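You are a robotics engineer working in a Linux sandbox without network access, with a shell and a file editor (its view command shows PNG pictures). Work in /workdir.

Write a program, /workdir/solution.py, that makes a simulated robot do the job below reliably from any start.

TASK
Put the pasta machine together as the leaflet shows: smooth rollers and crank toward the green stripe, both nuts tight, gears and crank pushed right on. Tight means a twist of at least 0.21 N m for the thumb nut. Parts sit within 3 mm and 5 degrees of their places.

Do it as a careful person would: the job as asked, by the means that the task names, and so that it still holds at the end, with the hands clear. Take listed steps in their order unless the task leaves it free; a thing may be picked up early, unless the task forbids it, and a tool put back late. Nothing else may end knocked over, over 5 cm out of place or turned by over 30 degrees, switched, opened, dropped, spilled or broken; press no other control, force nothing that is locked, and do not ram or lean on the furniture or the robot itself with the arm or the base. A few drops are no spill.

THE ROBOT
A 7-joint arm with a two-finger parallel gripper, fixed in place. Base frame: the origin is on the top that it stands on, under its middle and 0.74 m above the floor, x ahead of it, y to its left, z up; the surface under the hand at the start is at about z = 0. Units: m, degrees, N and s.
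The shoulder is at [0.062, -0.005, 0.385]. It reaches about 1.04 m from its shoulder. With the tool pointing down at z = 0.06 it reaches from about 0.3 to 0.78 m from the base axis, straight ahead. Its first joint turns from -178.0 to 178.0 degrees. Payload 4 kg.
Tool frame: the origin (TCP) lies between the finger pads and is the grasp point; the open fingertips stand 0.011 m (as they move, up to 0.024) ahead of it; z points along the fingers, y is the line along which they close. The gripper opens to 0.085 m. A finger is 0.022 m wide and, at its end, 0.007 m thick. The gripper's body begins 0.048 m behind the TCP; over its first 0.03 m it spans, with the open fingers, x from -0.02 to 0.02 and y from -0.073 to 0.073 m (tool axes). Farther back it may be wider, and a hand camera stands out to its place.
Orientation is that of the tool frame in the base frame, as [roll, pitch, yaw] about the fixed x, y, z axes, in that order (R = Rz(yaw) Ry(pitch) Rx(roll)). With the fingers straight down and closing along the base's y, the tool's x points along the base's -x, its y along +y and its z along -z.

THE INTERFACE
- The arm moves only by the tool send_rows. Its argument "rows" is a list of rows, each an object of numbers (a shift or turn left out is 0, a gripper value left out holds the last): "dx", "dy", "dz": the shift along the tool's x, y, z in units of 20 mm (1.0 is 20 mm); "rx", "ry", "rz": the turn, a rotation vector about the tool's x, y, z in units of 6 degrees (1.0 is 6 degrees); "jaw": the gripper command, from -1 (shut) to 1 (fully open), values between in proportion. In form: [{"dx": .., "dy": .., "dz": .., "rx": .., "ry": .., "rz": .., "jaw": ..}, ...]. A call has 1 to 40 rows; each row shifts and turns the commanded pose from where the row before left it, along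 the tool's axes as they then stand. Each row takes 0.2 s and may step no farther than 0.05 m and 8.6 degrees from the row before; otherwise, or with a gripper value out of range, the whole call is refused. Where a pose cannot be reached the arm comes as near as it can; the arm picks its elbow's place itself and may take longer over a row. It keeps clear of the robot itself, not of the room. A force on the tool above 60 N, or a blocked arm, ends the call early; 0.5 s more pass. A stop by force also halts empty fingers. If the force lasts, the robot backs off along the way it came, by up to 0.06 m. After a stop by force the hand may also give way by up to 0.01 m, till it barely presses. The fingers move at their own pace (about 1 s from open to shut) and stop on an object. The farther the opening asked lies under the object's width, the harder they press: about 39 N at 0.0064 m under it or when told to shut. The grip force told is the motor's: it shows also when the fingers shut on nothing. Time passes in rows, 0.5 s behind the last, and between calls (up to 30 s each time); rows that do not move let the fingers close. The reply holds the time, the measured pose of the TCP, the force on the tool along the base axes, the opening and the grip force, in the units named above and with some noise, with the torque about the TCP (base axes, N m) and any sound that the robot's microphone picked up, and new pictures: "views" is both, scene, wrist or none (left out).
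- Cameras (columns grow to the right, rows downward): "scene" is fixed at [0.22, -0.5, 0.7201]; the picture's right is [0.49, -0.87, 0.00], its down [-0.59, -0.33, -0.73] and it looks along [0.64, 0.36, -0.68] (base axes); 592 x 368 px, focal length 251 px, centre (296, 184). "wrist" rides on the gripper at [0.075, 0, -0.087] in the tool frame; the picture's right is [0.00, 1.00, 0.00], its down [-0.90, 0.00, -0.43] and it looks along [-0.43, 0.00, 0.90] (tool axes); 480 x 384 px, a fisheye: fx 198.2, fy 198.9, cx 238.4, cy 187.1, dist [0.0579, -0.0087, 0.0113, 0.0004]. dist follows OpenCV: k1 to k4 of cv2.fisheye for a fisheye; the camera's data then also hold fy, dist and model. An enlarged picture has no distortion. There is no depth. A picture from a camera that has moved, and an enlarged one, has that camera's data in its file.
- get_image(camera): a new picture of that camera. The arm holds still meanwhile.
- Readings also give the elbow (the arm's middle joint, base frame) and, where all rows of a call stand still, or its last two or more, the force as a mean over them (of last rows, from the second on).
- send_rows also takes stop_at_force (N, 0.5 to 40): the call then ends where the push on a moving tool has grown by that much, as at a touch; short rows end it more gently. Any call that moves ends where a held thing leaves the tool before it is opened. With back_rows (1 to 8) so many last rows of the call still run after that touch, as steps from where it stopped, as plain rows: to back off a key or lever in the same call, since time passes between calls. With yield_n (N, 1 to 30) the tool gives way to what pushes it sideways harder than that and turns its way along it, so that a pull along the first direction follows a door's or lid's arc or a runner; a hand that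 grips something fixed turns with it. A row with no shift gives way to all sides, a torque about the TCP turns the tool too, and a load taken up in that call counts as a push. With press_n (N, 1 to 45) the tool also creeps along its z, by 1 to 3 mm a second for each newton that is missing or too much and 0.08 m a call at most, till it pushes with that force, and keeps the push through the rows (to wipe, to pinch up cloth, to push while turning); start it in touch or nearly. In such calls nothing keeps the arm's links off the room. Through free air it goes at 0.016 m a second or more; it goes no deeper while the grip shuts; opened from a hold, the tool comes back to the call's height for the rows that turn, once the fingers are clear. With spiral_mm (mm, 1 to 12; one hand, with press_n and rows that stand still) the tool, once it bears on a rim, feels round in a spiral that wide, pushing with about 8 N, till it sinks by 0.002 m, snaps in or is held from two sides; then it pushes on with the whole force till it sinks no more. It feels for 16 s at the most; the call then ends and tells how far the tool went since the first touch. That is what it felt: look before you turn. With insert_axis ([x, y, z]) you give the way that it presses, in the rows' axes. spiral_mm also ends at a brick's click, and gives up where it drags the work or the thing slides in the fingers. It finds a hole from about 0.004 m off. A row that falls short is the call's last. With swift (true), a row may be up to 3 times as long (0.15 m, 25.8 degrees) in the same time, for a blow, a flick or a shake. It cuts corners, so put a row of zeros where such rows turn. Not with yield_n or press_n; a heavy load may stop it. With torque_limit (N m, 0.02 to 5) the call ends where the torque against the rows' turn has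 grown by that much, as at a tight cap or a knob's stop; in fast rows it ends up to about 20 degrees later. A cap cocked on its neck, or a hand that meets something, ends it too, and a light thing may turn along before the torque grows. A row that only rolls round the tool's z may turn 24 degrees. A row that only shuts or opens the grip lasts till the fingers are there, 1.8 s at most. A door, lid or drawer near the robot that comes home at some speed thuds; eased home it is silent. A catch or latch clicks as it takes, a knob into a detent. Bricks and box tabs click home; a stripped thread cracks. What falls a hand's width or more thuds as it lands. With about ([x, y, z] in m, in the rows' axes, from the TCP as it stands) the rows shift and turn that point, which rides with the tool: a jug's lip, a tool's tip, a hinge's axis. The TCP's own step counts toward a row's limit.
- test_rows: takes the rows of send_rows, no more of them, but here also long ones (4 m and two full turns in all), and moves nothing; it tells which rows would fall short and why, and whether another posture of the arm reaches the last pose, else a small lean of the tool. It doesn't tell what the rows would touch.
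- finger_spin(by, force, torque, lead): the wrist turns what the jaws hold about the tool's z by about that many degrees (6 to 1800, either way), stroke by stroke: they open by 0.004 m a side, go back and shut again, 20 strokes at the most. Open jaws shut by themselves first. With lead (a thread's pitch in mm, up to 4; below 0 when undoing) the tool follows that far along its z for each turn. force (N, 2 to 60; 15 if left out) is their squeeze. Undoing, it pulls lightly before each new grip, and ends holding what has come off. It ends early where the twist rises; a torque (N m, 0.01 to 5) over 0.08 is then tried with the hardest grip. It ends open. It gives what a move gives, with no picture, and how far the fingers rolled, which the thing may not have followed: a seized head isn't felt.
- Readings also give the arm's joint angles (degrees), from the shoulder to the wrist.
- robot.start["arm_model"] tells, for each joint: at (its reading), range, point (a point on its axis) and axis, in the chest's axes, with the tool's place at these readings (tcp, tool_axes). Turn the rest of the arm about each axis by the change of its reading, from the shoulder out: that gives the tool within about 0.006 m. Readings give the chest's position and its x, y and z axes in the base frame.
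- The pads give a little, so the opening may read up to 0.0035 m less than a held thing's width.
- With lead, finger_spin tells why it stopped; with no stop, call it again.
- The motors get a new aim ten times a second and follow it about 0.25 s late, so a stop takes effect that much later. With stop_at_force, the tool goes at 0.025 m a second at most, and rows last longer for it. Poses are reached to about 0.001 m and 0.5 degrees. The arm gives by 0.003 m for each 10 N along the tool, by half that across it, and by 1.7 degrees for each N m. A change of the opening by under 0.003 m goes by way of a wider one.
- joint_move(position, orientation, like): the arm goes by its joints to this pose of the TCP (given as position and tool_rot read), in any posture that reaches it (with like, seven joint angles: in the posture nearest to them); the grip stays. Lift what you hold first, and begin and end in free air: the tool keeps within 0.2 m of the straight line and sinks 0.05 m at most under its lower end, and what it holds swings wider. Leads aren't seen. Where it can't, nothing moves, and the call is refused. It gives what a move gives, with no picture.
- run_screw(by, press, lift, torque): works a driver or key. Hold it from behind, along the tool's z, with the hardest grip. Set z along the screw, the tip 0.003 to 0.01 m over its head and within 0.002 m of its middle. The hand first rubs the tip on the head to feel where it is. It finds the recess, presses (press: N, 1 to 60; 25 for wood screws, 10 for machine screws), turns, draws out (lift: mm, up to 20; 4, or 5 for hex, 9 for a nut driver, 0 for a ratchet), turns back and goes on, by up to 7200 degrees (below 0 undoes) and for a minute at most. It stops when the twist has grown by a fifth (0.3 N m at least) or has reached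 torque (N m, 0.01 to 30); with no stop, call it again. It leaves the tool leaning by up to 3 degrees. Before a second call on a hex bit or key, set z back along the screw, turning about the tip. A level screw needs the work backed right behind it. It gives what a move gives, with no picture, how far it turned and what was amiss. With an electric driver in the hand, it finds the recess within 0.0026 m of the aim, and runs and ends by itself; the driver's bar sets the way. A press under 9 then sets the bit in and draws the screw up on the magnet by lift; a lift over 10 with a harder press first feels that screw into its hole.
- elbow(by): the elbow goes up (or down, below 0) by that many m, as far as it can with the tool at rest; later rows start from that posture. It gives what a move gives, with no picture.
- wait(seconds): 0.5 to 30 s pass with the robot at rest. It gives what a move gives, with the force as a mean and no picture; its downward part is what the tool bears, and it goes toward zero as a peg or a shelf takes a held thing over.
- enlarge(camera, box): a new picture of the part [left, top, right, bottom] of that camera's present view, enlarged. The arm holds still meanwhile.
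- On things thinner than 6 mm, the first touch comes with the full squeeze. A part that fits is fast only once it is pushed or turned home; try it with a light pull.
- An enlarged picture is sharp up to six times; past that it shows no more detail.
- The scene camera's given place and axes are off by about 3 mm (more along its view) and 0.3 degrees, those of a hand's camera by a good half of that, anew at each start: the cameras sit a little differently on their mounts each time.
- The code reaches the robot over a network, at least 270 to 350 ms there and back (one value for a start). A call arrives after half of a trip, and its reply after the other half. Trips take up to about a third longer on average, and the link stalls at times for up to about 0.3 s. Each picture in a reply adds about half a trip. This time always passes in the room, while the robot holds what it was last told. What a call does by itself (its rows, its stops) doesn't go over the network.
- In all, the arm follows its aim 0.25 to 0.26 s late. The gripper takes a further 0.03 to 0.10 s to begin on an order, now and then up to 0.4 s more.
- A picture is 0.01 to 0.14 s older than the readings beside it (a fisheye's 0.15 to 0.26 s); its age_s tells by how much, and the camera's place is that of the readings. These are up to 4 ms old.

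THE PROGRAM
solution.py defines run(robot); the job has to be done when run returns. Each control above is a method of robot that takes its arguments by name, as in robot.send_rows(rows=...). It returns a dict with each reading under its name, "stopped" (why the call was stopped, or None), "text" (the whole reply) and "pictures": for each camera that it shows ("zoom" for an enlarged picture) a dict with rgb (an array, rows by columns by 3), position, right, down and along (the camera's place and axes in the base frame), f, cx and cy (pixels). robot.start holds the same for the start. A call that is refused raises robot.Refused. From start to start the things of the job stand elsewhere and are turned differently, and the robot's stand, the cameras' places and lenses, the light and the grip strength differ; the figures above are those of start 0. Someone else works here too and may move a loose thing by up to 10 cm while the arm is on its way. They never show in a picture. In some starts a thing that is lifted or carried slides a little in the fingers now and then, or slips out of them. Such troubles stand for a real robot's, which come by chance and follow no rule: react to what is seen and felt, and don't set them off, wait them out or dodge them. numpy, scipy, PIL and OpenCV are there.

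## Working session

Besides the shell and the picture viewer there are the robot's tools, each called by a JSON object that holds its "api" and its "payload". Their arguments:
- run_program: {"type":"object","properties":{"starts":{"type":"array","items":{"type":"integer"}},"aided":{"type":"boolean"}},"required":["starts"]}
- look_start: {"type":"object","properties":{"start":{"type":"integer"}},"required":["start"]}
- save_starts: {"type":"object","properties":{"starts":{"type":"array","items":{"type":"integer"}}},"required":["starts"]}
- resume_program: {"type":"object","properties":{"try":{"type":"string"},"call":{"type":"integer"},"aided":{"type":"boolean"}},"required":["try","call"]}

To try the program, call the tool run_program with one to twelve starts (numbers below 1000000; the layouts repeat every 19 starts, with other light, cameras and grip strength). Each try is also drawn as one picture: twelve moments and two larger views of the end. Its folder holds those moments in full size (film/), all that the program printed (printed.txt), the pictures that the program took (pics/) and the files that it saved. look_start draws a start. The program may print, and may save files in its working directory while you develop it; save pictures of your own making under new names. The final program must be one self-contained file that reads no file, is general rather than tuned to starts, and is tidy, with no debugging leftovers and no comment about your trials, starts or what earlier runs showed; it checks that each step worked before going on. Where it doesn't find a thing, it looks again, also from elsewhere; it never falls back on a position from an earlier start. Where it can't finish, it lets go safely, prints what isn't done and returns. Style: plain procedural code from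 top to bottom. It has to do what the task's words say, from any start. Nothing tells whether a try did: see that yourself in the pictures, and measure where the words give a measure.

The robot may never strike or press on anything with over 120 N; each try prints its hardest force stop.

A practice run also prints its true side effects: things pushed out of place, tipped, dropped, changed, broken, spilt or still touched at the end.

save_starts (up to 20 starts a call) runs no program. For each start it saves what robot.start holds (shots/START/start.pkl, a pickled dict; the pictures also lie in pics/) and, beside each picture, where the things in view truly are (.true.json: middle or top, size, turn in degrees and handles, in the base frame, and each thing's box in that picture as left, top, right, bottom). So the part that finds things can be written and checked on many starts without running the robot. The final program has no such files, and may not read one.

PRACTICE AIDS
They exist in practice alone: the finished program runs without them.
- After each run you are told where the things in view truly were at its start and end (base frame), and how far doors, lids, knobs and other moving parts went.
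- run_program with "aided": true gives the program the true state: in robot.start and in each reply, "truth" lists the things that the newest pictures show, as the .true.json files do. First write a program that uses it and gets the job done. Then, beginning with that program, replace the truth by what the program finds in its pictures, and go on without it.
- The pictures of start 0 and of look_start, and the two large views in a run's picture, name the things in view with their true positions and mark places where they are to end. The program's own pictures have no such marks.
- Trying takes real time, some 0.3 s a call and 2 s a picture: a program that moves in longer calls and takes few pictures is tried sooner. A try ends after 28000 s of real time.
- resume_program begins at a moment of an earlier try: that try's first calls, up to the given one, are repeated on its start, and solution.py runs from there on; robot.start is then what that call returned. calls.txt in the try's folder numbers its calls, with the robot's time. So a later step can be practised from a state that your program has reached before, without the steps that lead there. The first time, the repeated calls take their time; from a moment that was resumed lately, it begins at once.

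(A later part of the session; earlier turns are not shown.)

```bash
cd /workdir; cat src/e_see.py src/i_hand.py
```

```text
# ---------------------------------------------------------------- pictures, and fitting shapes to their edges

def view_of(picture):
    axes = Rotation.from_matrix(np.stack([picture["right"], picture["down"], picture["along"]], 1)).as_matrix()
    tones = cv2.GaussianBlur(np.sqrt(picture["rgb"].astype(np.float32) + 4) * 10, (0, 0), 0.7)
    return {"told": pose(picture["position"], axes), "f": np.array([picture["f"], picture.get("fy", picture["f"])]),
            "middle": np.array([picture["cx"], picture["cy"]]) - 0.5, "dist": picture.get("dist"),
            "rgb": picture["rgb"], "tones": tones, "gap": S["gap"]}


def hues_only(view):
    """The view with brightness left out, so that glints and shadows make no edges."""
    logs = np.log(cv2.GaussianBlur(view["rgb"].astype(np.float32), (0, 0), 1.0) + 10)
    return dict(view, tones=150 * (logs - logs.mean(2, keepdims=True)))


def camera_of(view):
    return view["told"] @ twist(S["mount"])


def tool_of(view):
    return view["told"] @ inv(CAMERA)


def project(view, points):
    """Pixels of points given in the camera's own axes."""
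    if view["dist"] is None:
        return view["f"] * points[..., :2] / np.maximum(points[..., 2:], 1e-3) + view["middle"]
    off = np.linalg.norm(points[..., :2], axis=-1, keepdims=True) + 1e-9
    angle = np.arctan2(off, points[..., 2:])
    bent = angle * (1 + sum(k * angle ** (2 * i + 2) for i, k in enumerate(view["dist"])))
    return view["f"] * points[..., :2] * bent / off + view["middle"]


def inside(view, pixels, border=3):
    height, width = view["rgb"].shape[:2]
    return np.all((pixels > border) & (pixels < np.array([width, height]) - 1 - border), axis=-1)


def sample(image, pixels):
    pixels = pixels.astype(np.float32)
    return cv2.remap(image, pixels[..., 0], pixels[..., 1], cv2.INTER_LINEAR, borderMode=cv2.BORDER_REPLICATE)


def photograph(points, name="zoom"):
    """An enlarged picture from the hand's camera that takes in the given points."""
    pixels = project(S["lens"], apply(inv(S["tool"] @ CAMERA), points))
    low, high = np.clip(pixels.min(0), 20, [400, 320]), np.clip(pixels.max(0), 60, [460, 364])
    distance = np.linalg.norm(apply(inv(S["tool"] @ CAMERA), points).mean(0))
    middle, half = (low + high) / 2, np.maximum((high - low) / 2 + 4, np.array([38, 30]) * max(1, 0.3 / distance))
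    frame = np.clip(np.r_[middle - half, middle + half], 0, [480, 384, 480, 384])
    picture = S["robot"].enlarge(camera="wrist", box=[int(v) for v in frame])["pictures"]["zoom"]
    keep(name, picture)
    return view_of(picture)


def corners_of(shape, T, margin=0.0):
    boxes = np.array(shape["boxes"]) + np.array([[-margin], [margin]])
    pick = np.indices((2, 2, 2)).reshape(3, -1).T
    return apply(T, boxes[:, pick, np.arange(3)].reshape(-1, 3))


def outline(shape, eye, step):
    """Points along a shape's edges as seen from the eye, and the edges' directions there."""
    lines = list(shape["lines"])
    for a, b, radius in shape["rods"]:
        axis = unit(b - a)
        out = eye - a - axis * ((eye - a) @ axis)
        sine = radius / max(np.linalg.norm(out), radius * 1.01)
        for side in (-1, 1):
            offset = radius * (unit(out) * sine + side * np.cross(axis, unit(out)) * np.sqrt(1 - sine**2))
            lines.append((a + offset, b + offset))
    points, directions = [], []
    for a, b in lines:
        n = max(1, int(np.linalg.norm(b - a) / step))
        points.append(a + np.outer((np.arange(n) + 0.5) / n, b - a))
        directions.append(np.tile(unit(b - a), (n, 1)))
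    for middle, axis, radius in shape["rings"]:
        u, v = across(axis)
        angles = np.linspace(0, 2 * np.pi, max(24, int(9 * radius / step)), endpoint=False)
        points.append(middle + radius * (np.outer(np.cos(angles), u) + np.outer(np.sin(angles), v)))
        directions.append(np.outer(-np.sin(angles), u) + np.outer(np.cos(angles), v))
    return np.vstack(points), np.vstack(directions)


def first_hit(eye, rays, solids, shrink=0.0):
    """After how many lengths of each ray the nearest of the solids begins."""
    result = np.full(len(rays), np.inf)
    for normals, offsets in solids:
        rate = rays @ normals.T
        t = (offsets - shrink - normals @ eye) / np.where(np.abs(rate) < 1e-12, 1e-12, rate)
        enter, leave = np.maximum(np.where(rate < 0, t, 0).max(1), 0), np.where(rate >= 0, t, np.inf).min(1)
        result = np.where(enter < leave, np.minimum(result, enter), result)
    return result


def hidden(points, eye, solids, shrink=0.0003):
    return first_hit(eye, points - eye, solids, shrink) < 1


def behind_hand(view, points):
    to_tool = inv(tool_of(view))
    solids = [box_solid(b) for b in finger_boxes(view["gap"]) + [box((-20, 20), (-70, 70), (-90, -48))]]
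    return hidden(apply(to_tool, points), apply(to_tool, camera_of(view)[:3, 3]), solids, -0.001)


def visible_edges(shape, T, view, others=(), step=0.002):
    """The points of a shape's edges that a view shows, in the shape's axes, with their directions."""
    eye = camera_of(view)[:3, 3]
    points, directions = outline(shape, apply(inv(T), eye), step)
    world = apply(T, points)
    seen = inside(view, project(view, apply(inv(camera_of(view)), world)))
    seen &= ~hidden(points, apply(inv(T), eye), shape["solids"]) & ~behind_hand(view, world)
    for other in others:
        back = inv(other["pose"])
        seen &= ~hidden(apply(back, world), apply(back, eye), SHAPES[other["kind"]]["solids"])
    return points[seen], directions[seen]


def pixels_and_normals(view, T, points, directions):
    to_camera = inv(camera_of(view)) @ T
    pixels = project(view, apply(to_camera, points))
    along = unit(project(view, apply(to_camera, points + directions * 1e-4)) - pixels)
    return pixels, along[:, ::-1] * [1, -1]


def nearest_edges(view, pixels, normals, reach):
    """For each pixel, how far along its normal the likeliest edge lies, and how strong that is."""
    steps = np.arange(-np.ceil(reach) - 1.5, np.ceil(reach) + 1.6, 0.5)
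    line = pixels[:, None] + steps[:, None] * normals[:, None]
    along = normals[:, None, ::-1] * [1, -1]
    profile = sum(sample(view["tones"], line + k * along) for k in (-1.5, 0, 1.5)) / 3
    slope = np.linalg.norm(profile[:, 2:] - profile[:, :-2], axis=2)
    before, here, after, steps = slope[:, :-2], slope[:, 1:-1], slope[:, 2:], steps[2:-2]
    score = np.where((here >= before) & (here >= after), np.sqrt(here) * np.exp(-(steps / reach) ** 2), 0)
    at = np.arange(len(score)), score.argmax(1)
    bend = np.minimum(before[at] - 2 * here[at] + after[at], -1e-6)
    return steps[at[1]] + 0.25 * np.clip((before[at] - after[at]) / bend, -1, 1), np.where(score[at] > 0, here[at], 0)


ON_TABLE = np.eye(6)[[0, 1, 5]]


def fit(shape, T, views, free=ON_TABLE, others=(), reaches=(8, 5, 3, 2, 2), calibrate=False, give=0.01):
    """Move a shape along the free twists till its edges lie on those in the views.

    Returns the pose and the share of its edges that were found.
    """
    spread = np.where(np.linalg.norm(free[:, 3:], axis=1) < 0.5, give, 15 * give)
    if calibrate:
        spread = np.r_[spread, [0.0015] * 3, [0.003] * 3]
    gone = np.r_[np.zeros(len(free)), S["mount"] if calibrate else []]
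    share = 0.0
    for reach in reaches:
        slopes, misses, strengths = [], [], []
        for view in views:
            points, directions = visible_edges(shape, T, view, others)
            if len(points) < 4:
                continue
            pixels, normals = pixels_and_normals(view, T, points, directions)
            miss, strength = nearest_edges(view, pixels, normals, reach)
            to_camera = inv(camera_of(view)) @ T
            moved = [to_camera @ twist(way * 1e-5) for way in free]
            if calibrate:
                moved += [twist(-way * 1e-5) @ to_camera for way in np.eye(6)]
            slopes.append(np.stack([((project(view, apply(M, points)) - pixels) * normals).sum(1) / 1e-5 for M in moved], 1))
            misses.append(miss)
            strengths.append(strength)
        if not slopes:
            return T, 0.0
        J, miss, strength = np.vstack(slopes), np.concatenate(misses), np.concatenate(strengths)
        x = np.zeros(len(spread))
        for _ in range(6):
            weight = np.clip((strength - 2) / 8, 0, 1) / (1 + ((miss - J @ x) / (reach / 4)) ** 2) / (reach / 2) ** 2
            x = np.linalg.solve(J.T @ (J * weight[:, None]) + np.diag(spread**-2.0), J.T @ (weight * miss) - gone / spread**2)
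        gone = gone + x
        T = T @ twist(x[:len(free)] @ free)
        if calibrate:
            S["mount"] = gone[-6:]
        share = np.mean((np.abs(miss - J @ x) < 1.3) & (strength > 4))
    return T, share


def fit_close(kind, T, views, free, others=(), give=0.01):
    """Fit a part to near views; a gear first by its outline, then tooth by tooth."""
    if kind not in TEETH:
        return fit(SHAPES[kind], T, views, free, others, give=give)
    reaches = (16, 10, 6, 4) if len(views) == 1 else (6, 4)
    T = fit(SHAPES[kind], T, [hues_only(view) for view in views], free, others, reaches, give=3 * give)[0]
    shape = max(TEETH[kind], key=lambda shape: fit(shape, T, views, free, others, (4, 2), give=give)[1])
    return fit(shape, T, views, free, others, (4, 3, 2, 2), give=give)


def look_from(target, distance, lowest=0.0, heading_near=None, slant=25):
    """A clear, reachable tool pose whose camera looks down on the target, best one first."""
    world = obstacles()
    toward_robot = np.degrees(np.arctan2(SHOULDER[1] - target[1], SHOULDER[0] - target[0]))
    now = joints_for(S["tool"], 12)
    options = []
    for lean in (0, 12, -12, 24, -24, 36):
        outward = turn(Z, toward_robot) @ turn(Y, lean) @ turn(Z, -toward_robot)
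        for back in sorted({0, lean / 2, lean}, key=abs):
            if abs(back) > slant:
                continue
            eye = target + apply(turn(Z, toward_robot) @ turn(Y, back), Z * distance)
            for yaw in range(0, 360, 15):
                T = outward @ turn(Z, yaw) @ DOWN
                T[:3, 3] = eye - T[:3, :3] @ CAMERA[:3, 3]
                sight = unit(apply(inv(T @ CAMERA), target))
                q = joints_for(T)
                if q is None or T[2, 3] < lowest or abs(sight[0]) > 0.35 or not -0.5 < sight[1] < -0.15:
                    continue
                if heading_near is None:
                    swing = abs(q[6] - (0 if now is None else now[6])) / 12
                else:
                    swing = abs((heading(T) - heading_near + 180) % 360 - 180) / 2
                options.append((abs(lean) / 2 + abs(back) + swing, T))
    for cost, T in sorted(options, key=lambda option: option[0]):
        if clearance(moving_boxes(T, S["gap"]), world) > 0.022:
            return T
    return None


# ---------------------------------------------------------------- taking, checking and letting go

def draw_out():
    """Draw the held part slowly clear of what it lay on or in; returns whether it came free."""
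    start, world, boxes = S["tool"], obstacles(), SHAPES[S["held"]["kind"]]["boxes"]
    paths = []
    for way in (Z, -start[:3, 2]):
        path = [shift(*way * far) @ start for far in np.arange(0.025, 0.22, 0.01)]
        clear = [clearance(placed(T @ S["grip"], boxes), world) > 0.008 for T in path[:-1]] + [True]
        paths.append(path[:clear.index(True) + 1])
    for path in sorted(paths, key=lambda path: room_for(path, S["gap"], world) < 0):
        if not follow(path[-1:], step=0.005, stop_at_force=10) or not holding():
            return True
        follow([start], step=0.005, stop_at_force=10)
    return False


def take(part, way):
    """Grip a loose part and lift it; returns whether it is in the hand."""
    kind, G = part["kind"], way["pose"]
    part["tries"] = part.get("tries", 0) + 1
    set_gap(way["width"] + OPEN)
    travel(part["pose"] @ G @ shift(z=-BACK))
    before = part["pose"]
    close = photograph(corners_of(SHAPES[kind], before, 0.012), "close_" + kind)
    seen, share = fit_close(kind, before, [close], level_moves(part), others_than(part))
    log("  close", kind, fmt(inv(before) @ seen), "%.2f" % share)
    if share < 0.4 or apart(before, seen)[0] > 0.005:
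        return False
    part["pose"] = seen
    T = seen @ G
    if follow([T @ shift(z=-0.035), T], rest=1, stop_at_force=6) and apart(S["tool"], T)[0] > 0.002:
        follow([T @ shift(z=-BACK)])
        return False
    off = untwist(inv(S["tool"]) @ T) * [1, 0, 1, 0, 1, 0]
    set_gap(0)
    S["held"], S["grip"], S["width"] = part, twist(off) @ inv(G), way["width"]
    if not holding() or (part["astray"] and not draw_out()):
        let_go(OPEN)
        return False
    if not part["astray"]:
        follow([shift(z=0.025) @ S["tool"]], step=0.008)
    still_holding()
    part["tries"] = 0
    return True


def let_go(opening=0.006):
    """Open the fingers a little and draw them back."""
    set_gap(S["width"] + opening)
    S["held"] = None
    follow([S["tool"] @ shift(z=-0.04)], step=0.012)


def check_grip():
    """Measure from a picture how the held part sits between the fingers; returns whether it has slid."""
    kind, T = S["held"]["kind"], S["tool"] @ S["grip"]
    deepest = {"frame": 0.026, "chute": 0.016}.get(kind, 0.006)
    view = photograph(corners_of(SHAPES[kind], T, 0.008), "held_" + kind)
    pads = inv(T) @ tool_of(view) @ shift(z=fingertip(S["gap"]) - 0.006)
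    x, y, z = pads[:3, :3].T
    free = np.array([np.r_[x, 0, 0, 0], np.r_[z, 0, 0, 0], np.r_[np.cross(pads[:3, 3], y), y]])
    others = others_than(S["held"])
    seen, share = fit_close(kind, T, [view], free, others, 0.0003)
    ranges = span(0.012, 0.001), np.arange(-0.002, deepest, 0.001), span(0.24, 0.02)
    starts = [T] + ([] if kind in TEETH or share > 0.75 else slide_to_edges(SHAPES[kind], T, [view], ranges, free, others, 2.5))
    moved, better = max((fit_close(kind, start, [view], free, others, 0.002) for start in starts), key=lambda result: result[1])
    log("  held", kind, fmt(inv(pads) @ inv(T) @ seen @ pads), "%.2f" % share, fmt(inv(pads) @ inv(T) @ moved @ pads), "%.2f" % better)
    if better > share + 0.1:
        seen, share = moved, better
    slid = untwist(inv(pads) @ inv(T) @ seen @ pads)
    if share < 0.45 or (abs(slid[0]) < 0.0012 and abs(slid[2]) < 0.002 and abs(slid[4]) < np.radians(1.5)):
        return False
    S["grip"] = inv(tool_of(view)) @ seen
    log("  SLID")
    return True


def entry_of(goal):
    return shift(*goal["entry"]) @ goal["pose"] @ inv(S["grip"])


def bring(goal):
    """Carry the held part to where it enters its goal."""
    travel(entry_of(goal))
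    check_grip()


def set_down(goal):
    """Put the held part on the table."""
    bring(goal)
    follow([shift(z=0.004) @ goal["pose"] @ inv(S["grip"])], step=0.005, stop_at_force=4)
    follow([shift(z=-0.001) @ goal["pose"] @ inv(S["grip"])], step=0.001, stop_at_force=2)
    part = S["held"]
    let_go(OPEN)
    part.update(as_it_lies(part["kind"], goal["pose"]))


def put_back():
    """Open the hand; what is still in it is first brought back toward its old place and lowered till it rests."""
    part = S["held"]
    if S["gap"] > 0.003:
        S["width"] = S["gap"]
        with contextlib.suppress(Trouble):
            travel(entry_of({"pose": part["pose"], "entry": Z * 0.04}))
        follow([shift(z=-S["tool"][2, 3]) @ S["tool"]], step=0.004, stop_at_force=3)
    part["pose"] = S["tool"] @ S["grip"]
    let_go(OPEN)
    return part


def shift_aside(part, ways, world):
    """Move a part to a free spot from which it can be taken in one of the ways; returns whether that could be tried."""
    kind = part["kind"]
    plan = way_to_free_spot(part, shifting_grasps(kind), kind, ways, world)
    log("stage", kind, plan and (fmt(plan[0]["pose"] @ DOWN), fmt(inv(S["machine"]) @ plan[1]["pose"])))
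    if plan is not None and take(part, plan[0]):
        set_down(plan[1])
    return plan is not None


def stand_up(part, ways, world):
    """Tip a gear onto its rim at a free spot; returns whether that could be tried."""
    slants = [tipping(cost, yaw, tilt) for tilt, cost in ((-50, 0), (-44, 4), (42, 10), (48, 10)) for yaw in range(0, 360, 20)]
    plan = way_to_free_spot(part, slants, "wheel", ways, world)
    log("stand", plan and (fmt(plan[0]["pose"] @ DOWN), fmt(inv(S["machine"]) @ plan[1]["spot"])))
    if plan is not None and take(part, plan[0]):
        set_down(plan[1])
    return plan is not None


def lay_down(part):
    """Bring a part that is astray to a free spot, right way up or else on a side from which it can be set right."""
    world, kind = obstacles(part), part["kind"]
    options = ways_to_rest(kind) + [(None, [rest]) for rest in resting(kind, Y, (-90, 90)) if kind in ("frame", "bar")]
    for name, rests in options:
        holds = holds_from_any_side(kind, part["pose"], rests)
        holds = list(itertools.islice((hold for hold in holds if room_to_pick(kind, part["pose"], hold, world) >= 0.001), 40))
        if name is not None:
            onward = [way for way in grasps(name) or shifting_grasps(name) if way["cost"] < 15]
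        else:
            onward = holds and [dict(hold, pose=rests[0] @ hold["pose"]) for hold in holds_from_any_side(kind, rests[0], options[0][1])[:10]]
        plan = way_to_free_spot(part, holds, name or kind, onward, world)
        log("stage lay", name, len(holds), plan and (plan[0]["width"], round(plan[0]["cost"]), fmt(plan[0]["pose"] @ DOWN), fmt(inv(S["machine"]) @ plan[1]["pose"])))
        if plan is not None:
            if take(part, plan[0]):
                set_down(plan[1])
            return True
    return False


def slide_chute(part, ways, world):
    """Slide the chute over the table by its fin till it can be taken; returns whether that could be tried."""
    options = [(far * side, grips) for grips in (ways, grasps("chute")) for far in np.arange(0.03, 0.22, 0.015) for side in (1, -1)]
    for far, grips in options:
        path = [part["pose"] @ shift(y=k) for k in np.linspace(0, far, 7)]
        eaves = [apply(T, [(x, y, 0) for x in span(0.064, 0.016) for y in (-0.055, 0.055)]) for T in path[1:]]
        ends = [path[-1] @ shift(y=-k * np.sign(far)) for k in (0, 0.012)]
        if room_on_table(np.array(eaves), world).min() < 0.004 or not all(can_pick("chute", T, grips, world) for T in ends):
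            continue
        for G, gap in astride_fin():
            hands = [T @ G for T in path]
            if room_for(hands + [hands[k] @ shift(z=-BACK) for k in (0, -1)], gap, world) < 0.004:
                continue
            log("stage drag%d" % (far * 1000), fmt(G @ DOWN))
            set_gap(gap)
            travel(hands[0] @ shift(z=-BACK))
            if not follow([hands[0]], step=0.005, stop_at_force=5):
                follow([hands[-1]], step=0.005, stop_at_force=12)
                part["pose"] = shift(*(S["tool"] - hands[0])[:2, 3]) @ part["pose"] @ shift(y=-0.005 * np.sign(far))
            follow([S["tool"] @ shift(z=-0.04)], step=0.012)
            return True
    return False


def clear_round(part):
    """Shift the nearest loose neighbour well away from a part; returns whether that could be tried."""
    own = footprint(part["kind"], part["pose"])
    kept_free = placed(shift(*middle_of(part)[:2]), [box((-220, 220), (-220, 220), (0, 2))])
    near = [other for other in others_than(part) if not (other["fitted"] or other["astray"] or other["kind"] == "leaflet")]
    near.sort(key=lambda other: (clearance(own, footprint(other["kind"], other["pose"])), apart(other["pose"], part["pose"])[0]))
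    for other in near[:3]:
        easy = [way for way in shifting_grasps(other["kind"]) if way["cost"] < 15]
        if in_sight(other) and shift_aside(other, easy, joined([obstacles(other), kept_free])):
            return True
    return False


def fetch(kind, goals):
    """Take a part of a kind so that it can go to one of the goals, by way of a free spot if need be; returns that goal."""
    awkward = []
    for attempt in range(14):
        if not loose_parts(kind):
            find_again(kind, [])
        parts = [part for part in loose_parts(kind) if not any(part is other for other in awkward)]
        if not parts:
            break
        part = min(parts, key=lambda part: (not part["astray"], part["kind"] != kind, apart(part["pose"], goals[0]["pose"])[0]))
        if part.get("tries", 0) > 1 or not in_sight(part):
            find_again(kind, [forget(part)])
            continue
        world = obstacles(part)
        fitting = [dict(goal, pose=goal["pose"] @ CRANK_OVER) for goal in goals] if part["kind"] == "crank over" else goals
        plan = best_way(part, grasps(part["kind"]), fitting)
        log("plan", part["kind"], fmt(inv(S["machine"]) @ part["pose"]), plan and (fmt(plan[0]["pose"] @ DOWN), fmt(inv(S["machine"]) @ plan[1]["pose"])))
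        if plan is not None:
            if take(part, plan[0]):
                return plan[1]
            continue
        if part["astray"]:
            tried = lay_down(part)
        elif part["kind"] == "gear":
            tried = stand_up(part, suited(kind, goals, world), world) or shift_aside(part, shifting_grasps("gear")[:1], world)
        else:
            ways = suited(part["kind"], fitting, world)
            tried = shift_aside(part, ways, world) or kind == "chute" and slide_chute(part, ways, world)
        if not tried and (len(parts) > 1 or not clear_round(part)):
            awkward.append(part)
    raise Trouble("it could not be taken")
```

```bash
cd /workdir; cat src/j_steps.py src/k_main.py src/dbg.py
```

```text
# ---------------------------------------------------------------- the leaflet's steps

STUD_TOP, SHAFT_END, FRAME_FACE, AXIS = 170, 108, 88, 115
# The parts in the leaflet's order, with their places on the base (mm; x along the rollers, y away from the stripe).
BUILD = [("frame", -80, 0, 10), ("frame", 80, 0, 10), ("chute", 0, 0, 10), ("smooth", 0, -47, 103), ("smooth", 0, -22, 103),
         ("grooved", 0, 22, 103), ("grooved", 0, 47, 103), ("bar", -80, 0, 120.5), ("bar", 80, 0, 120.5), ("tie", 0, 0, 143),
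         ("nut", -80, 0, 153), ("nut", 80, 0, 153), ("wheel", -95, -47, 103), ("wheel", -95, -22, 103),
         ("wheel", -95, 22, 103), ("wheel", -95, 47, 103), ("crank", 88, -47, 105)]


def crank_at(x, roll):
    return S["machine"] @ shift(x * MM, -0.047, AXIS * MM) @ turn(X, roll) @ shift(z=-0.01)


def place_of(step):
    kind, x, y, z = BUILD[step]
    return crank_at(x, -90) if kind == "crank" else S["machine"] @ shift(x * MM, y * MM, z * MM)


def found_in_place(step):
    """The part that is already where a step wants it, or None; a gear or the crank need only be on its shaft."""
    kind, x = BUILD[step][:2]
    outward = np.arange(0, 0.017 if kind in ("wheel", "crank") else 0.001, 0.002) * np.sign(x)
    for part in S["parts"]:
        if family(part["kind"]) == family(kind) and (part["fitted"] or part["astray"]):
            T = part["pose"] @ inv(ON_RIM) if part["kind"] == "gear" else part["pose"]
            if min(unlike(kind, T, place_of(step) @ shift(x=out)) for out in outward) < (0.01 if kind == "crank" else 0.0035):
                return part
    return None


def make_room(step):
    """Lay down parts that fell while they were shifted; shift each that the step's part would shut in, while it can be reached."""
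    built = [placed(place_of(k), SHAPES[BUILD[k][0]]["boxes"]) for k in range(len(BUILD))]
    ground = [placed(np.eye(4), [TABLE] + STAND)]
    ground += [placed(part["pose"], SHAPES[part["kind"]]["boxes"]) for part in S["parts"] if part["kind"] in ("base", "leaflet")]
    for kind in sorted({family(kind) for kind, *place in BUILD[step + 1:]}):
        for part in loose_parts(kind):
            if part["astray"]:
                if kind != family(BUILD[step][0]) and in_sight(part):
                    lay_down(part)
                continue
            ways = [way for way in shifting_grasps(part["kind"]) if way["cost"] < 55]
            now, then = (can_pick(part["kind"], part["pose"], ways, joined(ground + built[:n])) for n in (step, step + 1))
            if now and not then and in_sight(part):
                shift_aside(part, [way for way in ways if way["cost"] < 15], joined([obstacles(part)] + built))


def height_over(goal):
    """How far the held part still is from its goal, along the way in."""
    return ((S["tool"] @ S["grip"])[:3, 3] - goal["pose"][:3, 3]) @ unit(goal["entry"])


def pose_over(goal, height):
    return shift(*unit(goal["entry"]) * height) @ goal["pose"] @ inv(S["grip"])


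def advance(goal, until, force, mouths=()):
    """Move the held part straight along its way in, slowly past each mouth, till it is so far from the goal."""
    heights = [height_over(goal)]
    while len(heights) == 1 or abs(heights[-1] - until) > 1e-6:
        step = 0.0015 if any(-0.003 < heights[-1] - mouth < 0.008 for mouth in mouths) else 0.005
        heights.append(heights[-1] + np.clip(until - heights[-1], -step, step))
    follow([shift(*unit(goal["entry"]) * (height - heights[0])) @ S["tool"] for height in heights[1:]], stop_at_force=force)
    still_holding()


def feel_for_hole(goal):
    axis = S["tool"][:3, :3].T @ -unit(goal["entry"])
    send([{"dz": 0.0}] * 10, press_n=8, spiral_mm=3, insert_axis=axis.tolist())
    still_holding()


def slide_in(goal, mouths, slack, beyond):
    """Move the held part in past each mouth that it may catch on; returns whether it got to within the slack."""
    if not follow([pose_over(goal, mouths[0] + 0.005)], step=0.005, rest=1, stop_at_force=6):
        settle(pose_over(goal, mouths[0] + 0.005))
    still_holding()
    for attempt, force in enumerate((4.5, 7, 7, 8)):
        advance(goal, -beyond, force, mouths)
        log("  in", "%.1f" % (height_over(goal) / MM))
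        stuck = attempt > 0 or any(abs(height_over(goal) - mouth) < 0.003 for mouth in mouths[:-1])
        slid = stuck and height_over(goal) >= slack and check_grip()
        if slid or height_over(goal) < slack:
            return height_over(goal) < slack
        if stuck and attempt < 3:
            feel_for_hole(goal)
    return False


def insert(goal, mouths, slack=0.0018, beyond=0.003):
    """Bring the held part to its goal; where it catches, back out, look and try again."""
    for attempt in range(3):
        bring(goal)
        if slide_in(goal, mouths, slack, beyond):
            log("  seat", S["held"]["kind"], fmt(inv(goal["pose"]) @ S["tool"] @ S["grip"]))
            return
        advance(goal, np.linalg.norm(goal["entry"]), 25)
    raise Trouble("it did not go in")


def leave_at(T):
    """Let go of the held part and list it as fitted."""
    part = S["held"]
    let_go()
    part.update(pose=T, fitted=True, astray=False)
    return part


def set_on_studs(kind, x, z):
    """Slide a frame, a bearing bar or the tie bar down the studs."""
    over = STUD_TOP + (26 if kind == "frame" else 12) - z
    goal = fetch(kind, [goal_at(x, 0, z, turned, (0, 0, over)) for turned in BOTH_WAYS])
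    lugs = 13.5 * MM * (kind == "bar")
    insert(goal, [(STUD_TOP - z) * MM - lugs] + ([lugs + 0.002] if lugs else []) + [0])
    return leave_at(goal["pose"])


def set_chute():
    goal = fetch("chute", [goal_at(0, 0, 10, turned, (0, 0, 170)) for turned in BOTH_WAYS])
    insert(goal, [0.004, 0])
    return leave_at(goal["pose"])


def set_roller(kind, y):
    """Lower a roller into its slots; beside another the hand leans away from that, and lets go a little early if it must."""
    goals = [goal_at(0, y, AXIS + higher, turn(X, roll) @ turned @ shift(z=-0.012), (0, 0, 42 - higher), abs(roll) / 3 + 3 * higher)
             for turned in BOTH_WAYS for roll in (0, -20, -28, -35, -45, -55, 20, 35, 45) for higher in (0, 3, 6, 9, 12)]
    goal = fetch(kind, goals)
    still_in = np.linalg.norm(goal["entry"]) - 0.042
    insert(goal, [0.029 + still_in, 0.02 + still_in, 0], 0.003, 0.001)
    return leave_at(S["machine"] @ shift(0, y * MM, 0.103))


def set_nut(x):
    """Set a nut on its stud; the fingers stay on it."""
    goal = fetch("nut", [goal_at(x, 0, 153, turn(Z, yaw), (0, 0, 29)) for yaw in range(0, 360, 18)])
    insert(goal, [0.017, 0.009], 0.011)
    return S["held"]


def set_gear(y):
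    """Set a gear on the end of its shaft."""
    goal = fetch("wheel", [goal_at(-SHAFT_END - 1, y, AXIS, turned @ shift(z=-0.012), (-15, 0, 0)) for turned in BOTH_WAYS])
    insert(goal, [0.006, 0], -0.001, 0.0025)
    return leave_at(goal["pose"])


def set_crank():
    """Set the crank on the front roller's shaft, its arm level or nearly so, and lead it by its handle till it hangs down."""
    goals = []
    for rise in (30, 20, 10, 0, -10):
        for roll, hanging in ((rise, -90), (180 - rise, 270)):
            handle = np.array([apply(crank_at(91, angle), (0, 0.07, 0.01)) for angle in np.linspace(roll, hanging, 13)])
            goals.append({"pose": crank_at(91, roll), "cost": abs(rise) / 5, "entry": S["machine"][:3, 0] * 0.027,
                          "onward": handle - handle[0]})
    goal = fetch("crank", goals)
    insert(goal, [0.017, 0], 0.003, 0.002)
    path = [shift(*move) @ pose_over(goal, height_over(goal)) for move in goal["onward"]]
    for k in range(0, 12, 3):
        follow(path[k + 1:k + 4], step=0.004, stop_at_force=15)
    settle(path[-1])
    part = leave_at(crank_at(91, -90))
    part["kind"] = "crank"
    return part


def set_part(kind, x, y, z):
    if kind == "chute":
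        return set_chute()
    if kind in ("smooth", "grooved"):
        return set_roller(kind, y)
    if kind == "nut":
        return set_nut(x)
    if kind == "wheel":
        return set_gear(y)
    return set_crank() if kind == "crank" else set_on_studs(kind, x, z)


def tighten(part, seat):
    """Spin a nut down its stud; returns whether it came tight on its seat."""
    if S["held"] is None:
        way = min(grasps("nut"), key=lambda way: apart(seat @ way["pose"], S["tool"])[1])
        S["grip"] = inv(way["pose"])
        set_gap(way["width"] + OPEN)
        travel(shift(z=0.04) @ seat @ way["pose"])
        follow([seat @ way["pose"]], step=0.005, stop_at_force=5)
    S["held"], tight = None, False
    part.update(pose=seat, fitted=True, astray=False)
    for attempt in range(6):
        why = note(S["robot"].finger_spin(by=1800, force=20, torque=0.3, lead=1.25))["stopped"] or ""
        height = (S["tool"] @ S["grip"])[2, 3] - seat[2, 3]
        log("  nut over %.1f" % (height / MM), why)
        slipped_at = re.search(r"about ([\d.]+) N m", why)
        tight = height < 0.004 and ("rose to the torque" in why or bool(slipped_at) and float(slipped_at.group(1)) > 0.25)
        if tight or height < -0.005:
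            break
    follow([S["tool"] @ shift(z=-0.04)], step=0.012)
    return tight


def push_home(side, y, home):
    """Push a part along its shaft with the sides of the fingers; returns whether they met its face at home (mm from the middle)."""
    poses = [[S["machine"] @ shift(side * (x + 11) * MM, y * MM, 0.108) @ turn(Z, yaw) @ DOWN @ shift(z=-fingertip(0.012))
              for x in (home + 20, home - 5)] for yaw in (0, 180)]
    poses = [pair for pair in poses if all(joints_for(T) is not None for T in pair)]
    if not poses:
        raise Trouble("it cannot be reached to be pushed on")
    outside, inside = min(poses, key=lambda pair: apart(pair[0], S["tool"])[1])
    set_gap(0.012)
    travel(shift(z=0.03) @ outside)
    follow([outside], step=0.005, rest=1, stop_at_force=5)
    for force in (5, 8, 11):
        follow([inside], step=0.0015, stop_at_force=force)
        reached = side * apply(inv(S["machine"]), S["tool"][:3, 3])[0] / MM - 11
        log("  pushed to %.1f" % reached)
        if reached < home + 1.2:
            break
    follow([outside, shift(z=0.04) @ outside], step=0.01)
    return home - 3 < reached < home + 2


def fasten(part, step):
    """Tighten a nut, or push a gear or the crank right on; returns whether that was felt to work."""
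    kind, x, y, z = BUILD[step]
    if kind == "nut":
        return tighten(part, place_of(step))
    felt = kind not in ("wheel", "crank") or push_home(np.sign(x), y, FRAME_FACE + (28 if kind == "crank" else 14))
    part.update(kind=kind, pose=place_of(step), fitted=True, astray=False)
    return felt


def seen_in_place(part):
    """Whether a picture shows the machine where it stood and the part in its place."""
    corners = np.vstack([corners_of(SHAPES[part["kind"]], part["pose"], 0.01), corners_of(SHAPES["base"], S["machine"])])
    view = photograph(corners, "check_" + part["kind"])
    machine, whole = fit(machine_shape(), S["machine"], [view])
    free = np.eye(6)[:4 if part["kind"] == "crank" else 3]
    seen, share = fit_close(part["kind"], part["pose"], [view], free, others_than(part), 0.002)
    log("  check", part["kind"], fmt(inv(part["pose"]) @ seen), "%.2f" % share, "machine", fmt(inv(S["machine"]) @ machine), "%.2f" % whole)
    moved = max(apart(machine, S["machine"])[0], apart(seen, part["pose"])[0])
    return moved < 0.003 and whole > 0.35 and share > (0.35 if part["kind"] == "crank" else 0.5)


def look_for_anew(part):
    """Find the machine again, and a part that does not seem to be in its place on it."""
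    spot = forget(part)
    locate_machine()
    find_again(part["kind"], [spot])


def recover(mishap):
    """Find a part that was dropped; after any other mishap, free the hand and look over the machine and the table anew."""
    log("MISHAP", repr(mishap), S["held"] and S["held"]["kind"])
    if S["held"]:
        part = put_back()
        find_again(part["kind"], [forget(part)])
    if not isinstance(mishap, Dropped):
        locate_machine()
        survey()


def build_step(step):
    """Do one of the leaflet's steps and check it; after a mishap, begin the step anew."""
    mishap, patience = None, 8
    while patience > 0:
        try:
            if mishap is not None:
                recover(mishap)
                mishap = None
            found = found_in_place(step)
            if found is None:
                make_room(step)
            part = found or set_part(*BUILD[step])
            if fasten(part, step) and (found or seen_in_place(part)):
                return
            patience -= 2
            look_for_anew(part)
        except Trouble as trouble:
            mishap = trouble
            patience -= 1 if isinstance(trouble, Dropped) else 3
    raise mishap or Trouble("it would not go right into its place")


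def check_gears():
    """Look at the gears once more, now that the crank is on, and put right any that has come off."""
    T = look_from(apply(S["machine"], (-0.11, 0, 0.11)), 0.22)
    if T is not None:
        travel(T)
    steps = [step for step, (kind, *place) in enumerate(BUILD) if kind == "wheel"]
    for step in [step for step in steps if not seen_in_place(found_in_place(step))]:
        look_for_anew(found_in_place(step))
        build_step(step)


# ---------------------------------------------------------------- the job

def withdraw():
    """Let go safely of anything that is held, and raise the hand clear of the work."""
    if S["held"]:
        put_back()
    with contextlib.suppress(Trouble):
        travel(lifted(S["tool"], max(0.32 - S["tool"][2, 3], 0)))


def run(robot):
    S.clear()
    S.update(robot=robot, parts=[], held=None, mount=np.zeros(6))
    note(robot.start)
    S["lens"] = view_of(robot.start["pictures"]["wrist"])
    to_do = ["fitting a " + NAMES[family(kind)] for kind, *place in BUILD] + ["the last check of the gears"]
    try:
        locate_machine()
        survey()
        for step in range(len(BUILD)):
            build_step(step)
            to_do.pop(0)
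        check_gears()
        print("The pasta machine is put together.")
    except (Trouble, robot.Refused) as trouble:
        print("Stopped at %s: %s. Not done: %s." % (to_do[0], trouble, ", ".join(to_do)))
    withdraw()


import pickle, time as _time
DBG = {"pics": {}, "n": 0, "calls": 0, "t0": _time.time()}
np.set_printoptions(precision=4, suppress=True, linewidth=200)
def log(*a):
    with open("log.txt", "a") as f:
        print(*a, file=f)
def fmt(T):
    return "(%.1f %.1f %.1f | %.1f %.1f %.1f)" % (*(T[:3, 3] * 1000), *Rotation.from_matrix(T[:3, :3]).as_euler("xyz", degrees=True))
def trace(reply):
    if reply["time_s"] > 3800 and not DBG.get("late"):
        DBG["late"] = True
        raise TimeoutError
    T = inv(S["machine"]) @ S["tool"] if "machine" in S else S["tool"]
    R = S["machine"][:3, :3] if "machine" in S else np.eye(3)
    known = ("time_s", "position", "tool_rot", "contact_force", "wrist_torque", "finger_gap", "grasp_force", "joint angles", "elbow", "chest", "joints allow", "mean force")
    extra = [l for l in reply["text"].split("\n") if not l.startswith(known)]
    extra = [l.replace("the force on the tool changed by as much as was asked", "FORCE").split("; the commanded pose")[0].replace("out of reach, approached as far as the arm can", "short") for l in extra]
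    log("    #%d t%.0f" % (DBG["calls"], reply["time_s"]), fmt(T @ DOWN), "F", np.round(S["force"] @ R, 1), "M", np.round(np.array(reply["wrist_torque"]) @ R, 2), "g%.1f/%.0f" % (S["gap"] * 1000, reply["grasp_force"]), "q", *np.round(S["joints"]).astype(int), *extra)
def keep(name, pic, **more):
    DBG["n"] += 1
    DBG["pics"]["%03d_%s" % (DBG["n"], name)] = dict(pic, tool=S["tool"], gap=S["gap"], grip=S.get("grip") if S.get("held") else None,
        parts=[dict(p) for p in S["parts"]], held=S["held"] and S["held"]["kind"], **more)
def dump():
    DBG["pics"]["info"] = {"mount": S["mount"], "machine": S.get("machine"), "wood": S.get("wood"), "truth": S["robot"].start.get("truth")}
    pickle.dump(DBG["pics"], open("pics.pkl", "wb"))
    pickle.dump(DBG.get("marks", {}), open("marks.pkl", "wb"))
def mark(name):
    state = {k: v for k, v in S.items() if k not in ("robot", "reply")}
    state["lens"] = {k: v for k, v in S["lens"].items() if k not in ("rgb", "tones")}
    DBG.setdefault("marks", {})[name] = (DBG["calls"], pickle.dumps(state))
    log("== MARK", name, "call", DBG["calls"], "real %.0f" % (_time.time() - DBG["t0"]))
class Counted:
    def __init__(self, robot): self._r = robot
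    def __getattr__(self, name):
        f = getattr(self._r, name)
        if name in ("start", "Refused"): return f
        def g(**k):
            DBG["calls"] += 1
            return f(**k)
        return g
def restore(robot):
    import base64
    S["robot"] = Counted(robot)
    if "RESUME" not in globals(): return None
    S.update(pickle.loads(base64.b64decode(RESUME[2]))); DBG["calls"] = RESUME[1]
    return RESUME[0]
def snap(name, point=(0, 0, 0.11), half=0.14):
    v = S["scene"]
    px = project(v, apply(inv(v["told"]), apply(S["machine"], point))); d = np.linalg.norm(apply(inv(v["told"]), apply(S["machine"], point)))
    h = half / d * v["f"][0]
    reply = S["robot"].enlarge(camera="scene", box=[int(max(px[0]-h,0)), int(max(px[1]-h,0)), int(min(px[0]+h,592)), int(min(px[1]+h,368))])
    keep(name, reply["pictures"]["zoom"], truth=reply.get("truth"))
    if "crank" in name: log("   truth", [t for t in (reply.get("truth") or []) if "crank" in str(t)])
```

```bash
cd /workdir; cat src/h_plan.py
```

```text
# ---------------------------------------------------------------- choosing how to hold a part
# A grasp is the tool's pose in the part's axes, with the width held and a cost.
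# It tilts about the line along which the fingers close, and leans across that line.

TILTS = (0, 10, -10, 20, -20, 30, -30, 38, -38, 45, -45, 52, -52)
BACK, OPEN, FLOOR = 0.06, 0.008, 1.6
BOTH_WAYS = (np.eye(4), turn(Z, 180))
PAD = np.stack(np.meshgrid(span(0.011, 0.001), [0], np.arange(-0.03, 0.0005, 0.001)), -1).reshape(-1, 3)


def grasp(cost, width, tip):
    return {"cost": cost, "width": width * MM, "pose": tip @ shift(z=-fingertip(width * MM))}


def pinch(cost, width, x, y, yaw, tilt, low, high, lean=0):
    """A grasp on two flat sides, with the pads bearing between two heights round x, y (mm)."""
    G = turn(Z, yaw) @ turn(X, lean) @ DOWN @ turn(Y, tilt)
    pad = apply(G, PAD)
    rise = low * MM - pad[:, 2].min() + abs(G[2, 1]) * ((width * MM + OPEN) / 2 + 0.007)
    bearing = pad[pad[:, 2] + rise <= max(high * MM, pad[:, 2].min() + rise)].mean(0)
    return [grasp(cost + abs(tilt) + 4 * abs(lean), width, shift(x * MM - bearing[0], y * MM - bearing[1], rise) @ G)]


def clasp(cost, width, x, y, yaw, tilt, past, lean=0):
    """A grasp on something round that lies along x, with the fingertips about so many mm past its axis, if there is one."""
    radius = width / 2 * MM
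    G = turn(Z, yaw) @ DOWN @ turn(Y, tilt)
    pad = apply(G, PAD)
    slant = 0.008 * abs(G[0, 2])
    deep = min(past * MM + slant, radius - FLOOR * MM - (radius + OPEN / 2 + 0.007) * abs(np.sin(np.radians(lean))))
    if deep < 0.0035 + slant / 2:
        return []
    rise = -deep - pad[:, 2].min()
    bearing = pad[np.abs(pad[:, 2] + rise) < 0.001].mean(0)
    tip = shift(x * MM, y * MM, radius) @ turn(X, lean) @ shift(-bearing[0], 0, rise) @ G
    return [grasp(cost + abs(tilt) + abs(lean), width, tip)]


def tipping(cost, yaw, tilt):
    """A slanting grasp on a gear that keeps the fingers off the table, lying as well as on its rim."""
    G = DOWN @ turn(Y, tilt)
    sine, cosine = np.abs(G[[0, 2], 2])
    tip = shift(np.sign(G[0, 2]) * (12 - FLOOR - 11 * cosine) * MM, 0, (FLOOR + 11 * sine) * MM)
    return dict(grasp(cost, 24, turn(Z, yaw) @ tip @ G), lying=ON_RIM @ turn(Z, 180 * (G[0, 2] < 0) - yaw))


def by_cost(ways):
    return sorted(ways, key=lambda way: way["cost"])


def grasps(kind):
    """The ways to hold a part so that it can be fitted, the cheapest first."""
    ways = []
    for tilt in TILTS:
        for yaw in (0, 180):
            if kind == "frame":
                ways += pinch(0, 16, 0, 0, yaw + 90, tilt, 100, 124) + pinch(8, 16, 0, 0, yaw + 90, tilt, 108, 124)
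            elif kind == "bar":
                ways += pinch(0, 16, 0, 0, yaw + 90, tilt, 14.8, 22.5)
            elif kind == "tie":
                ways += pinch(0, 18, 0, 0, yaw, tilt, FLOOR, 10)
            elif kind == "chute":
                for x in (0, -12, 12, -24, 24):
                    ways += pinch(abs(x), 12, x, 0, yaw, tilt, 47, 62)
            elif kind in ("smooth", "grooved"):
                for lean in (0, -9, 9):
                    ways += clasp(0, 24, 0, 0, yaw, tilt, 6, lean) + clasp(2, 24, 0, 0, yaw, tilt, 4, lean)
            elif kind == "nut" and tilt == 0:
                for more in range(0, 180, 18):
                    ways += pinch(0, 27.7, 0, 0, yaw + more, tilt, 3, 14)
            elif kind == "wheel" and tilt == 0:
                ways += clasp(0, 24, -11.5, 0, yaw, 0, 5) + clasp(0, 24, 11.5, 0, yaw, 0, 5)
            elif family(kind) == "crank" and (-tilt if yaw else tilt) in (0, 10, 20):
                ways += clasp(0 if tilt else 18, 20, 60, 70 if kind == "crank" else -70, yaw, tilt, 6)
    return by_cost(ways)


def shifting_grasps(kind):
    """All the ways to hold a part that only has to go to another spot of the table."""
    sides = {"tie": (18, 0, 1.3, 10), "bar": (16, 90, 10, 22.5), "frame": (16, 90, 100, 124)}
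    ways = grasps(kind)
    for tilt in TILTS:
        for yaw in (0, 180):
            if kind in sides:
                width, turned, low, high = sides[kind]
                for lean in (6, -6, 11, -11):
                    ways += pinch(40, width, 0, 0, yaw + turned, tilt, low, high, lean)
            elif kind in ("nut", "gear"):
                for more in range(0, 180, 18):
                    ways += pinch(0, 27.7 if kind == "nut" else 24, 0, 0, yaw + more, tilt, FLOOR, 14)
            elif kind == "wheel":
                ways += clasp(0, 24, 0, 0, yaw, tilt, 6) + pinch(5, 14, 0, 0, yaw + 90, tilt, 6, 22)
            elif family(kind) == "crank":
                side = 1 if kind == "crank" else -1
                for y in (25, 35, 45):
                    ways += pinch(abs(y - 35) / 3, 5, 25.5, side * y, yaw + 90, tilt, 4, 16.5)
                for x, y in ((5, 0), (10, 0), (48, 70), (64, 70)):
                    ways += clasp(5, 20, x, side * y, yaw, tilt, 6)
            elif kind in ("smooth", "grooved"):
                for x, lean in ((-25, 0), (25, 0), (0, 14), (0, -14)):
                    ways += clasp(20, 24, x, 0, yaw, tilt, 6, lean)
    return by_cost(ways)


# Where a part that lies anyhow can be held: width, closing line, the axis that it is round about (if any), region.
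ROLLER_SITES = [(24, Y, X, box((-45, 45), (0, 0), (12, 12)))]
SITES = {"frame": [(16, X, None, box((0, 0), (-62, 62), (18, 124)))]
         + [(width, Y, None, box((-7, 7), (y, y), (30, 80))) for width, y in ((24, 0), (24, 0), (14, -55), (14, 55))],
         "chute": [(12, Y, None, box((-50, 50), (0, 0), (48, 62)))], "smooth": ROLLER_SITES, "grooved": ROLLER_SITES,
         "bar": [(16, X, None, box((0, 0), (-50, 50), (14, 25)))]
         + [(width, Y, None, box((-9, 9), (y, y), (-2, 12))) for width, y in ((51.6, 0), (32.6, -34.5), (32.6, 34.5))],
         "tie": [(18, Y, None, box((-60, 60), (0, 0), (1, 9))), (10, Z, None, box((-60, 60), (-7, 7), (5, 5)))],
         "nut": [(27.7, Y, Z, box((0, 0), (0, 0), (2, 12))), (14, Z, None, box((-12, 12), (-12, 12), (7, 7)))],
         "gear": [(24, Y, Z, box((0, 0), (0, 0), (2, 12))), (14, Z, None, box((-10, 10), (-10, 10), (7, 7)))],
         "crank": [(5, X, None, box((25.5, 25.5), (15, 55), (5, 15))), (13, Z, None, box((25.5, 25.5), (15, 55), (10, 10))),
                   (20, Y, X, box((36, 74), (70, 70), (10, 10))), (20, Y, X, box((4, 18), (0, 0), (10, 10)))]}


def resting(kind, axis, angles):
    """Poses in which a part, turned by each angle about the axis, just touches the table under its middle."""
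    poses = [turned_in_place(kind, UPRIGHT, turn(axis, angle)) for angle in angles]
    return [shift(z=-corners_of(SHAPES[kind], T)[:, 2].min()) @ T for T in poses]


def ways_to_rest(kind):
    """The kinds as which a part can be laid on the table, the most useful first, each with the poses to let it go in."""
    if kind in ("smooth", "grooved"):
        return [(kind, [turned_in_place(kind, UPRIGHT, turn(X, roll)) for roll in range(-60, 61, 10)])]
    if kind == "gear":
        return [("wheel", [ON_RIM @ turn(Z, spin) for spin in range(0, 360, 10)]), (kind, resting(kind, X, (0, 180)))]
    if kind == "crank":
        return [(kind, [UPRIGHT]), ("crank over", [CRANK_OVER])]
    angles = {"bar": (0, 0, 12, -12), "tie": (0, 0, 180, 180, 45, -45, 135, -135), "nut": (0, 180)}.get(kind, [0])
    return [(kind, resting(kind, Y if kind == "bar" else X, angles))]


def holds_from_any_side(kind, T, rests):
    """Grasps on a part that lies anyhow, each with a pose in which it can be let go, the cheapest first."""
    shape = SHAPES[kind]
    body = np.vstack([body_points(kind, 0)[:1500], outline(shape, Z, 0.0015)[0]])
    holds = []
    for _ in range(40000):
        width, closing, axis, region = SITES[kind][RANDOM.integers(len(SITES[kind]))]
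        rest = rests[RANDOM.integers(len(rests))]
        spin, swing, aside, deep = RANDOM.uniform([0, 0, -0.007, 0.0035], [360, 360, 0.007, 0.011])
        axes = (UPRIGHT if axis is None else turn(axis, spin))[:3, :3] @ np.roll(np.eye(3), closing.argmax() - 1, 0)
        tip = pose(RANDOM.uniform(*region), axes) @ turn(Y, swing) @ shift(aside, 0, deep)
        slants = np.degrees(np.arccos(np.clip([-place[2] @ tip[:, 2] for place in (T, rest)], -1, 1)))
        if slants.max() > (85 if kind in ("frame", "chute") else 60):
            continue
        way = grasp(np.hypot(*slants) * 0.7, width, tip)
        fingers = np.array(finger_boxes(way["width"] + OPEN))
        higher = max(FLOOR * MM - corners_of({"boxes": fingers}, rest @ way["pose"])[:, 2].min(), 0)
        bearing = np.all([within(apply(tip, PAD + Y * side * (width / 2 - 1.2) * MM), shape, 0) for side in (-1, 1)], axis=0)
        if higher > 0.014 or bearing.sum() < 25:
            continue
        points = apply(inv(way["pose"]), body)[:, None]
        fingers = np.vstack([finger_boxes(way["width"] + OPEN / 2), hand_boxes(way["width"] + OPEN)[-6:]])
        if np.all((points > fingers[:, 0] - 0.001) & (points < fingers[:, 1] + 0.001), axis=2).any():
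            continue
        lever = np.linalg.norm(apply(tip, PAD[bearing].mean(0)) - body[:1500].mean(0))
        cost = way["cost"] + 2500 / bearing.sum() + 700 * lever + 3000 * higher + 10 * (np.abs(rest[2, :3]).max() < 0.9)
        holds += [dict(way, cost=cost, pose=way["pose"] @ turned, lying=shift(z=higher) @ rest) for turned in BOTH_WAYS]
        if len(holds) > 1500:
            break
    clear = [hold for hold in holds if corners_of({"boxes": hand_boxes(hold["width"])}, hold["lying"] @ hold["pose"])[:, 2].min() > 0.001]
    return by_cost(clear)


def astride_fin():
    """Poses and openings with which the fingers stand loosely on both sides of the chute's fin, the least slanting first."""
    for lean in (0, 15, -15, 22, -22, 29, -29, 36, -36):
        gap, slope = 0.024 + abs(lean) * 0.0002, np.radians(lean)
        for tilt in (0, 15, -15, 30, -30):
            height = 0.044 + gap / 2 * abs(np.sin(slope)) + 0.011 * abs(np.sin(np.radians(tilt)))
            for yaw in (0, 180):
                tip = shift(0, 0.006 * np.tan(slope), height) @ turn(X, lean) @ turn(Z, yaw) @ DOWN @ turn(Y, tilt)
                yield tip @ shift(z=-fingertip(gap)), gap


def room_for(poses, gap, world):
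    """The least clearance of the empty hand at the poses, or -1 where the arm cannot take one of them."""
    if any(joints_for(T) is None for T in poses):
        return -1
    room = 0.04
    for T in poses:
        room = min(room, clearance(moving_boxes(T, gap, False), world))
        if room < 0.001:
            break
    return room


def room_to_pick(kind, place, way, world):
    T = place @ way["pose"]
    way_in = [T, T @ shift(z=-0.015), T @ shift(z=-0.035), T @ shift(z=-BACK), shift(z=0.025) @ T]
    room = room_for(way_in, way["width"] + OPEN, world)
    if room < 0.001 or "lying" in way or family(kind) not in ("chute", "crank"):
        return room
    return min(room, clearance(placed(T, hand_boxes(way["width"] + OPEN)), placed(place, SHAPES[kind]["boxes"])))


def room_to_put(goal, hold, world):
    T = goal["pose"] @ hold.get("lying", np.eye(4)) @ hold["pose"]
    way = [shift(*(goal["entry"] * k)) @ T for k in (1, 0.5, 0.15, 0)] + [shift(*move) @ T for move in goal.get("onward", [])[::3]]
    return room_for(way + [way[-1] @ shift(z=-0.02), way[-1] @ shift(z=-0.04)], hold["width"] + 0.006, world)


def best_way(part, ways, goals):
    """The cheapest grasp and goal with room at both ends, or None."""
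    world = obstacles(part)
    pairs = sorted((way["cost"] + goal["cost"], i, j) for i, way in enumerate(ways) for j, goal in enumerate(goals))
    at_pick, best = {}, None
    for cost, i, j in pairs:
        if best is not None and cost >= best[0]:
            break
        if i not in at_pick:
            at_pick[i] = room_to_pick(part["kind"], part["pose"], ways[i], world)
        if at_pick[i] < 0.001:
            continue
        room = room_to_put(goals[j], ways[i], world)
        if room >= 0.001:
            ends = part["pose"], goals[j]["pose"] @ ways[i].get("lying", np.eye(4))
            first, last = (joints_for(T @ ways[i]["pose"]) for T in ends)
            cost += max(0.003 - min(room, at_pick[i]), 0) * 2000 + max(abs(first[6]), abs(last[6]), 130) / 8 - 130 / 8
            if best is None or cost < best[0]:
                best = cost, ways[i], dict(goals[j], pose=ends[1], spot=goals[j]["pose"])
    return None if best is None else best[1:]


def can_pick(kind, place, ways, world):
    return any(room_to_pick(kind, place, way, world) >= 0.001 for way in ways)


def suited(kind, goals, world):
    """The cheaper grasps with which a part can be brought to one of the goals."""
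    ways = []
    for way in grasps(kind):
        if ways and way["cost"] > ways[0]["cost"] + 25:
            break
        if any(room_to_put(goal, way, world) >= 0.001 for goal in goals):
            ways.append(way)
    return ways


def goal_at(x, y, z, turned, entry, cost=0.0):
    """A place on the machine (mm, its axes) and the way back out of it, from where the part is brought in."""
    return {"pose": S["machine"] @ shift(x * MM, y * MM, z * MM) @ turned, "cost": cost,
            "entry": S["machine"][:3, :3] @ np.array(entry) * MM}


def room_on_table(points, world):
    """How far each point of the table is from the nearest thing and from the table's front edge."""
    room = apply(inv(S["table"]), points)[..., 1] + 0.245
    for middle, axes, half in zip(*world):
        if middle[2] > 0:
            beyond = np.abs((points - middle * [1, 1, 0]) @ axes.T) - half
            room = np.minimum(room, np.linalg.norm(np.maximum(beyond, 0), axis=-1))
    return room


def way_to_free_spot(part, holds, kind, ways, world):
    """One of the holds, and a goal on the open table from which the part, then of that kind, can be taken in one of the ways."""
    around = obstacles(part)
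    holds = [hold for hold in holds if room_to_pick(part["kind"], part["pose"], hold, around) >= 0.001]
    if not holds or not ways:
        return None
    near = part["pose"][:3, 3]
    x, y = np.meshgrid(span(0.55, 0.005), span(0.3, 0.005))
    room = room_on_table(apply(S["table"], np.dstack([x, y, 0 * x])), world).astype(np.float32)
    rim = apply(holds[0].get("lying", UPRIGHT), outline(SHAPES[part["kind"]], Z, 0.01)[0]) * [1, 1, 0]
    spots = np.stack(np.meshgrid(span(0.44, 0.02), span(0.2, 0.02), [0]), -1).reshape(-1, 3)
    middles = apply(S["table"], spots)
    out = np.linalg.norm(middles[:, :2] - SHOULDER[:2], axis=1)
    options = []
    for yaw in range(0, 360, 30):
        points = spots[:, None] + apply(turn(Z, yaw), rim - rim.mean(0))
        least = sample(room, (points[..., :2] + [0.55, 0.3]) / 0.005).min(1)
        costs = 250 * np.maximum(0.07 - least, 0) + 40 * np.abs(out - 0.46) + 10 * np.linalg.norm(middles - near, axis=1)
        options += [(costs[i], yaw, i) for i in np.nonzero((least > 0.012) & (out > 0.26) & (out < 0.7))[0]]
    goals, tried = [], []
    for cost, yaw, i in sorted(options):
        if len(goals) == 30 or len(tried) == 900:
            break
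        if all(yaw != other or np.linalg.norm(spots[i] - spot) > 0.05 for other, spot in tried):
            tried.append((yaw, spots[i]))
            goal = {"pose": S["table"] @ flat(*spots[i, :2], yaw) @ shift(*-rim.mean(0)), "entry": Z * 0.03, "cost": cost}
            if can_pick(kind, goal["pose"], ways, world) and any(room_to_put(goal, hold, around) >= 0.001 for hold in holds):
                goals.append(goal)
    return best_way(part, holds, goals)
```

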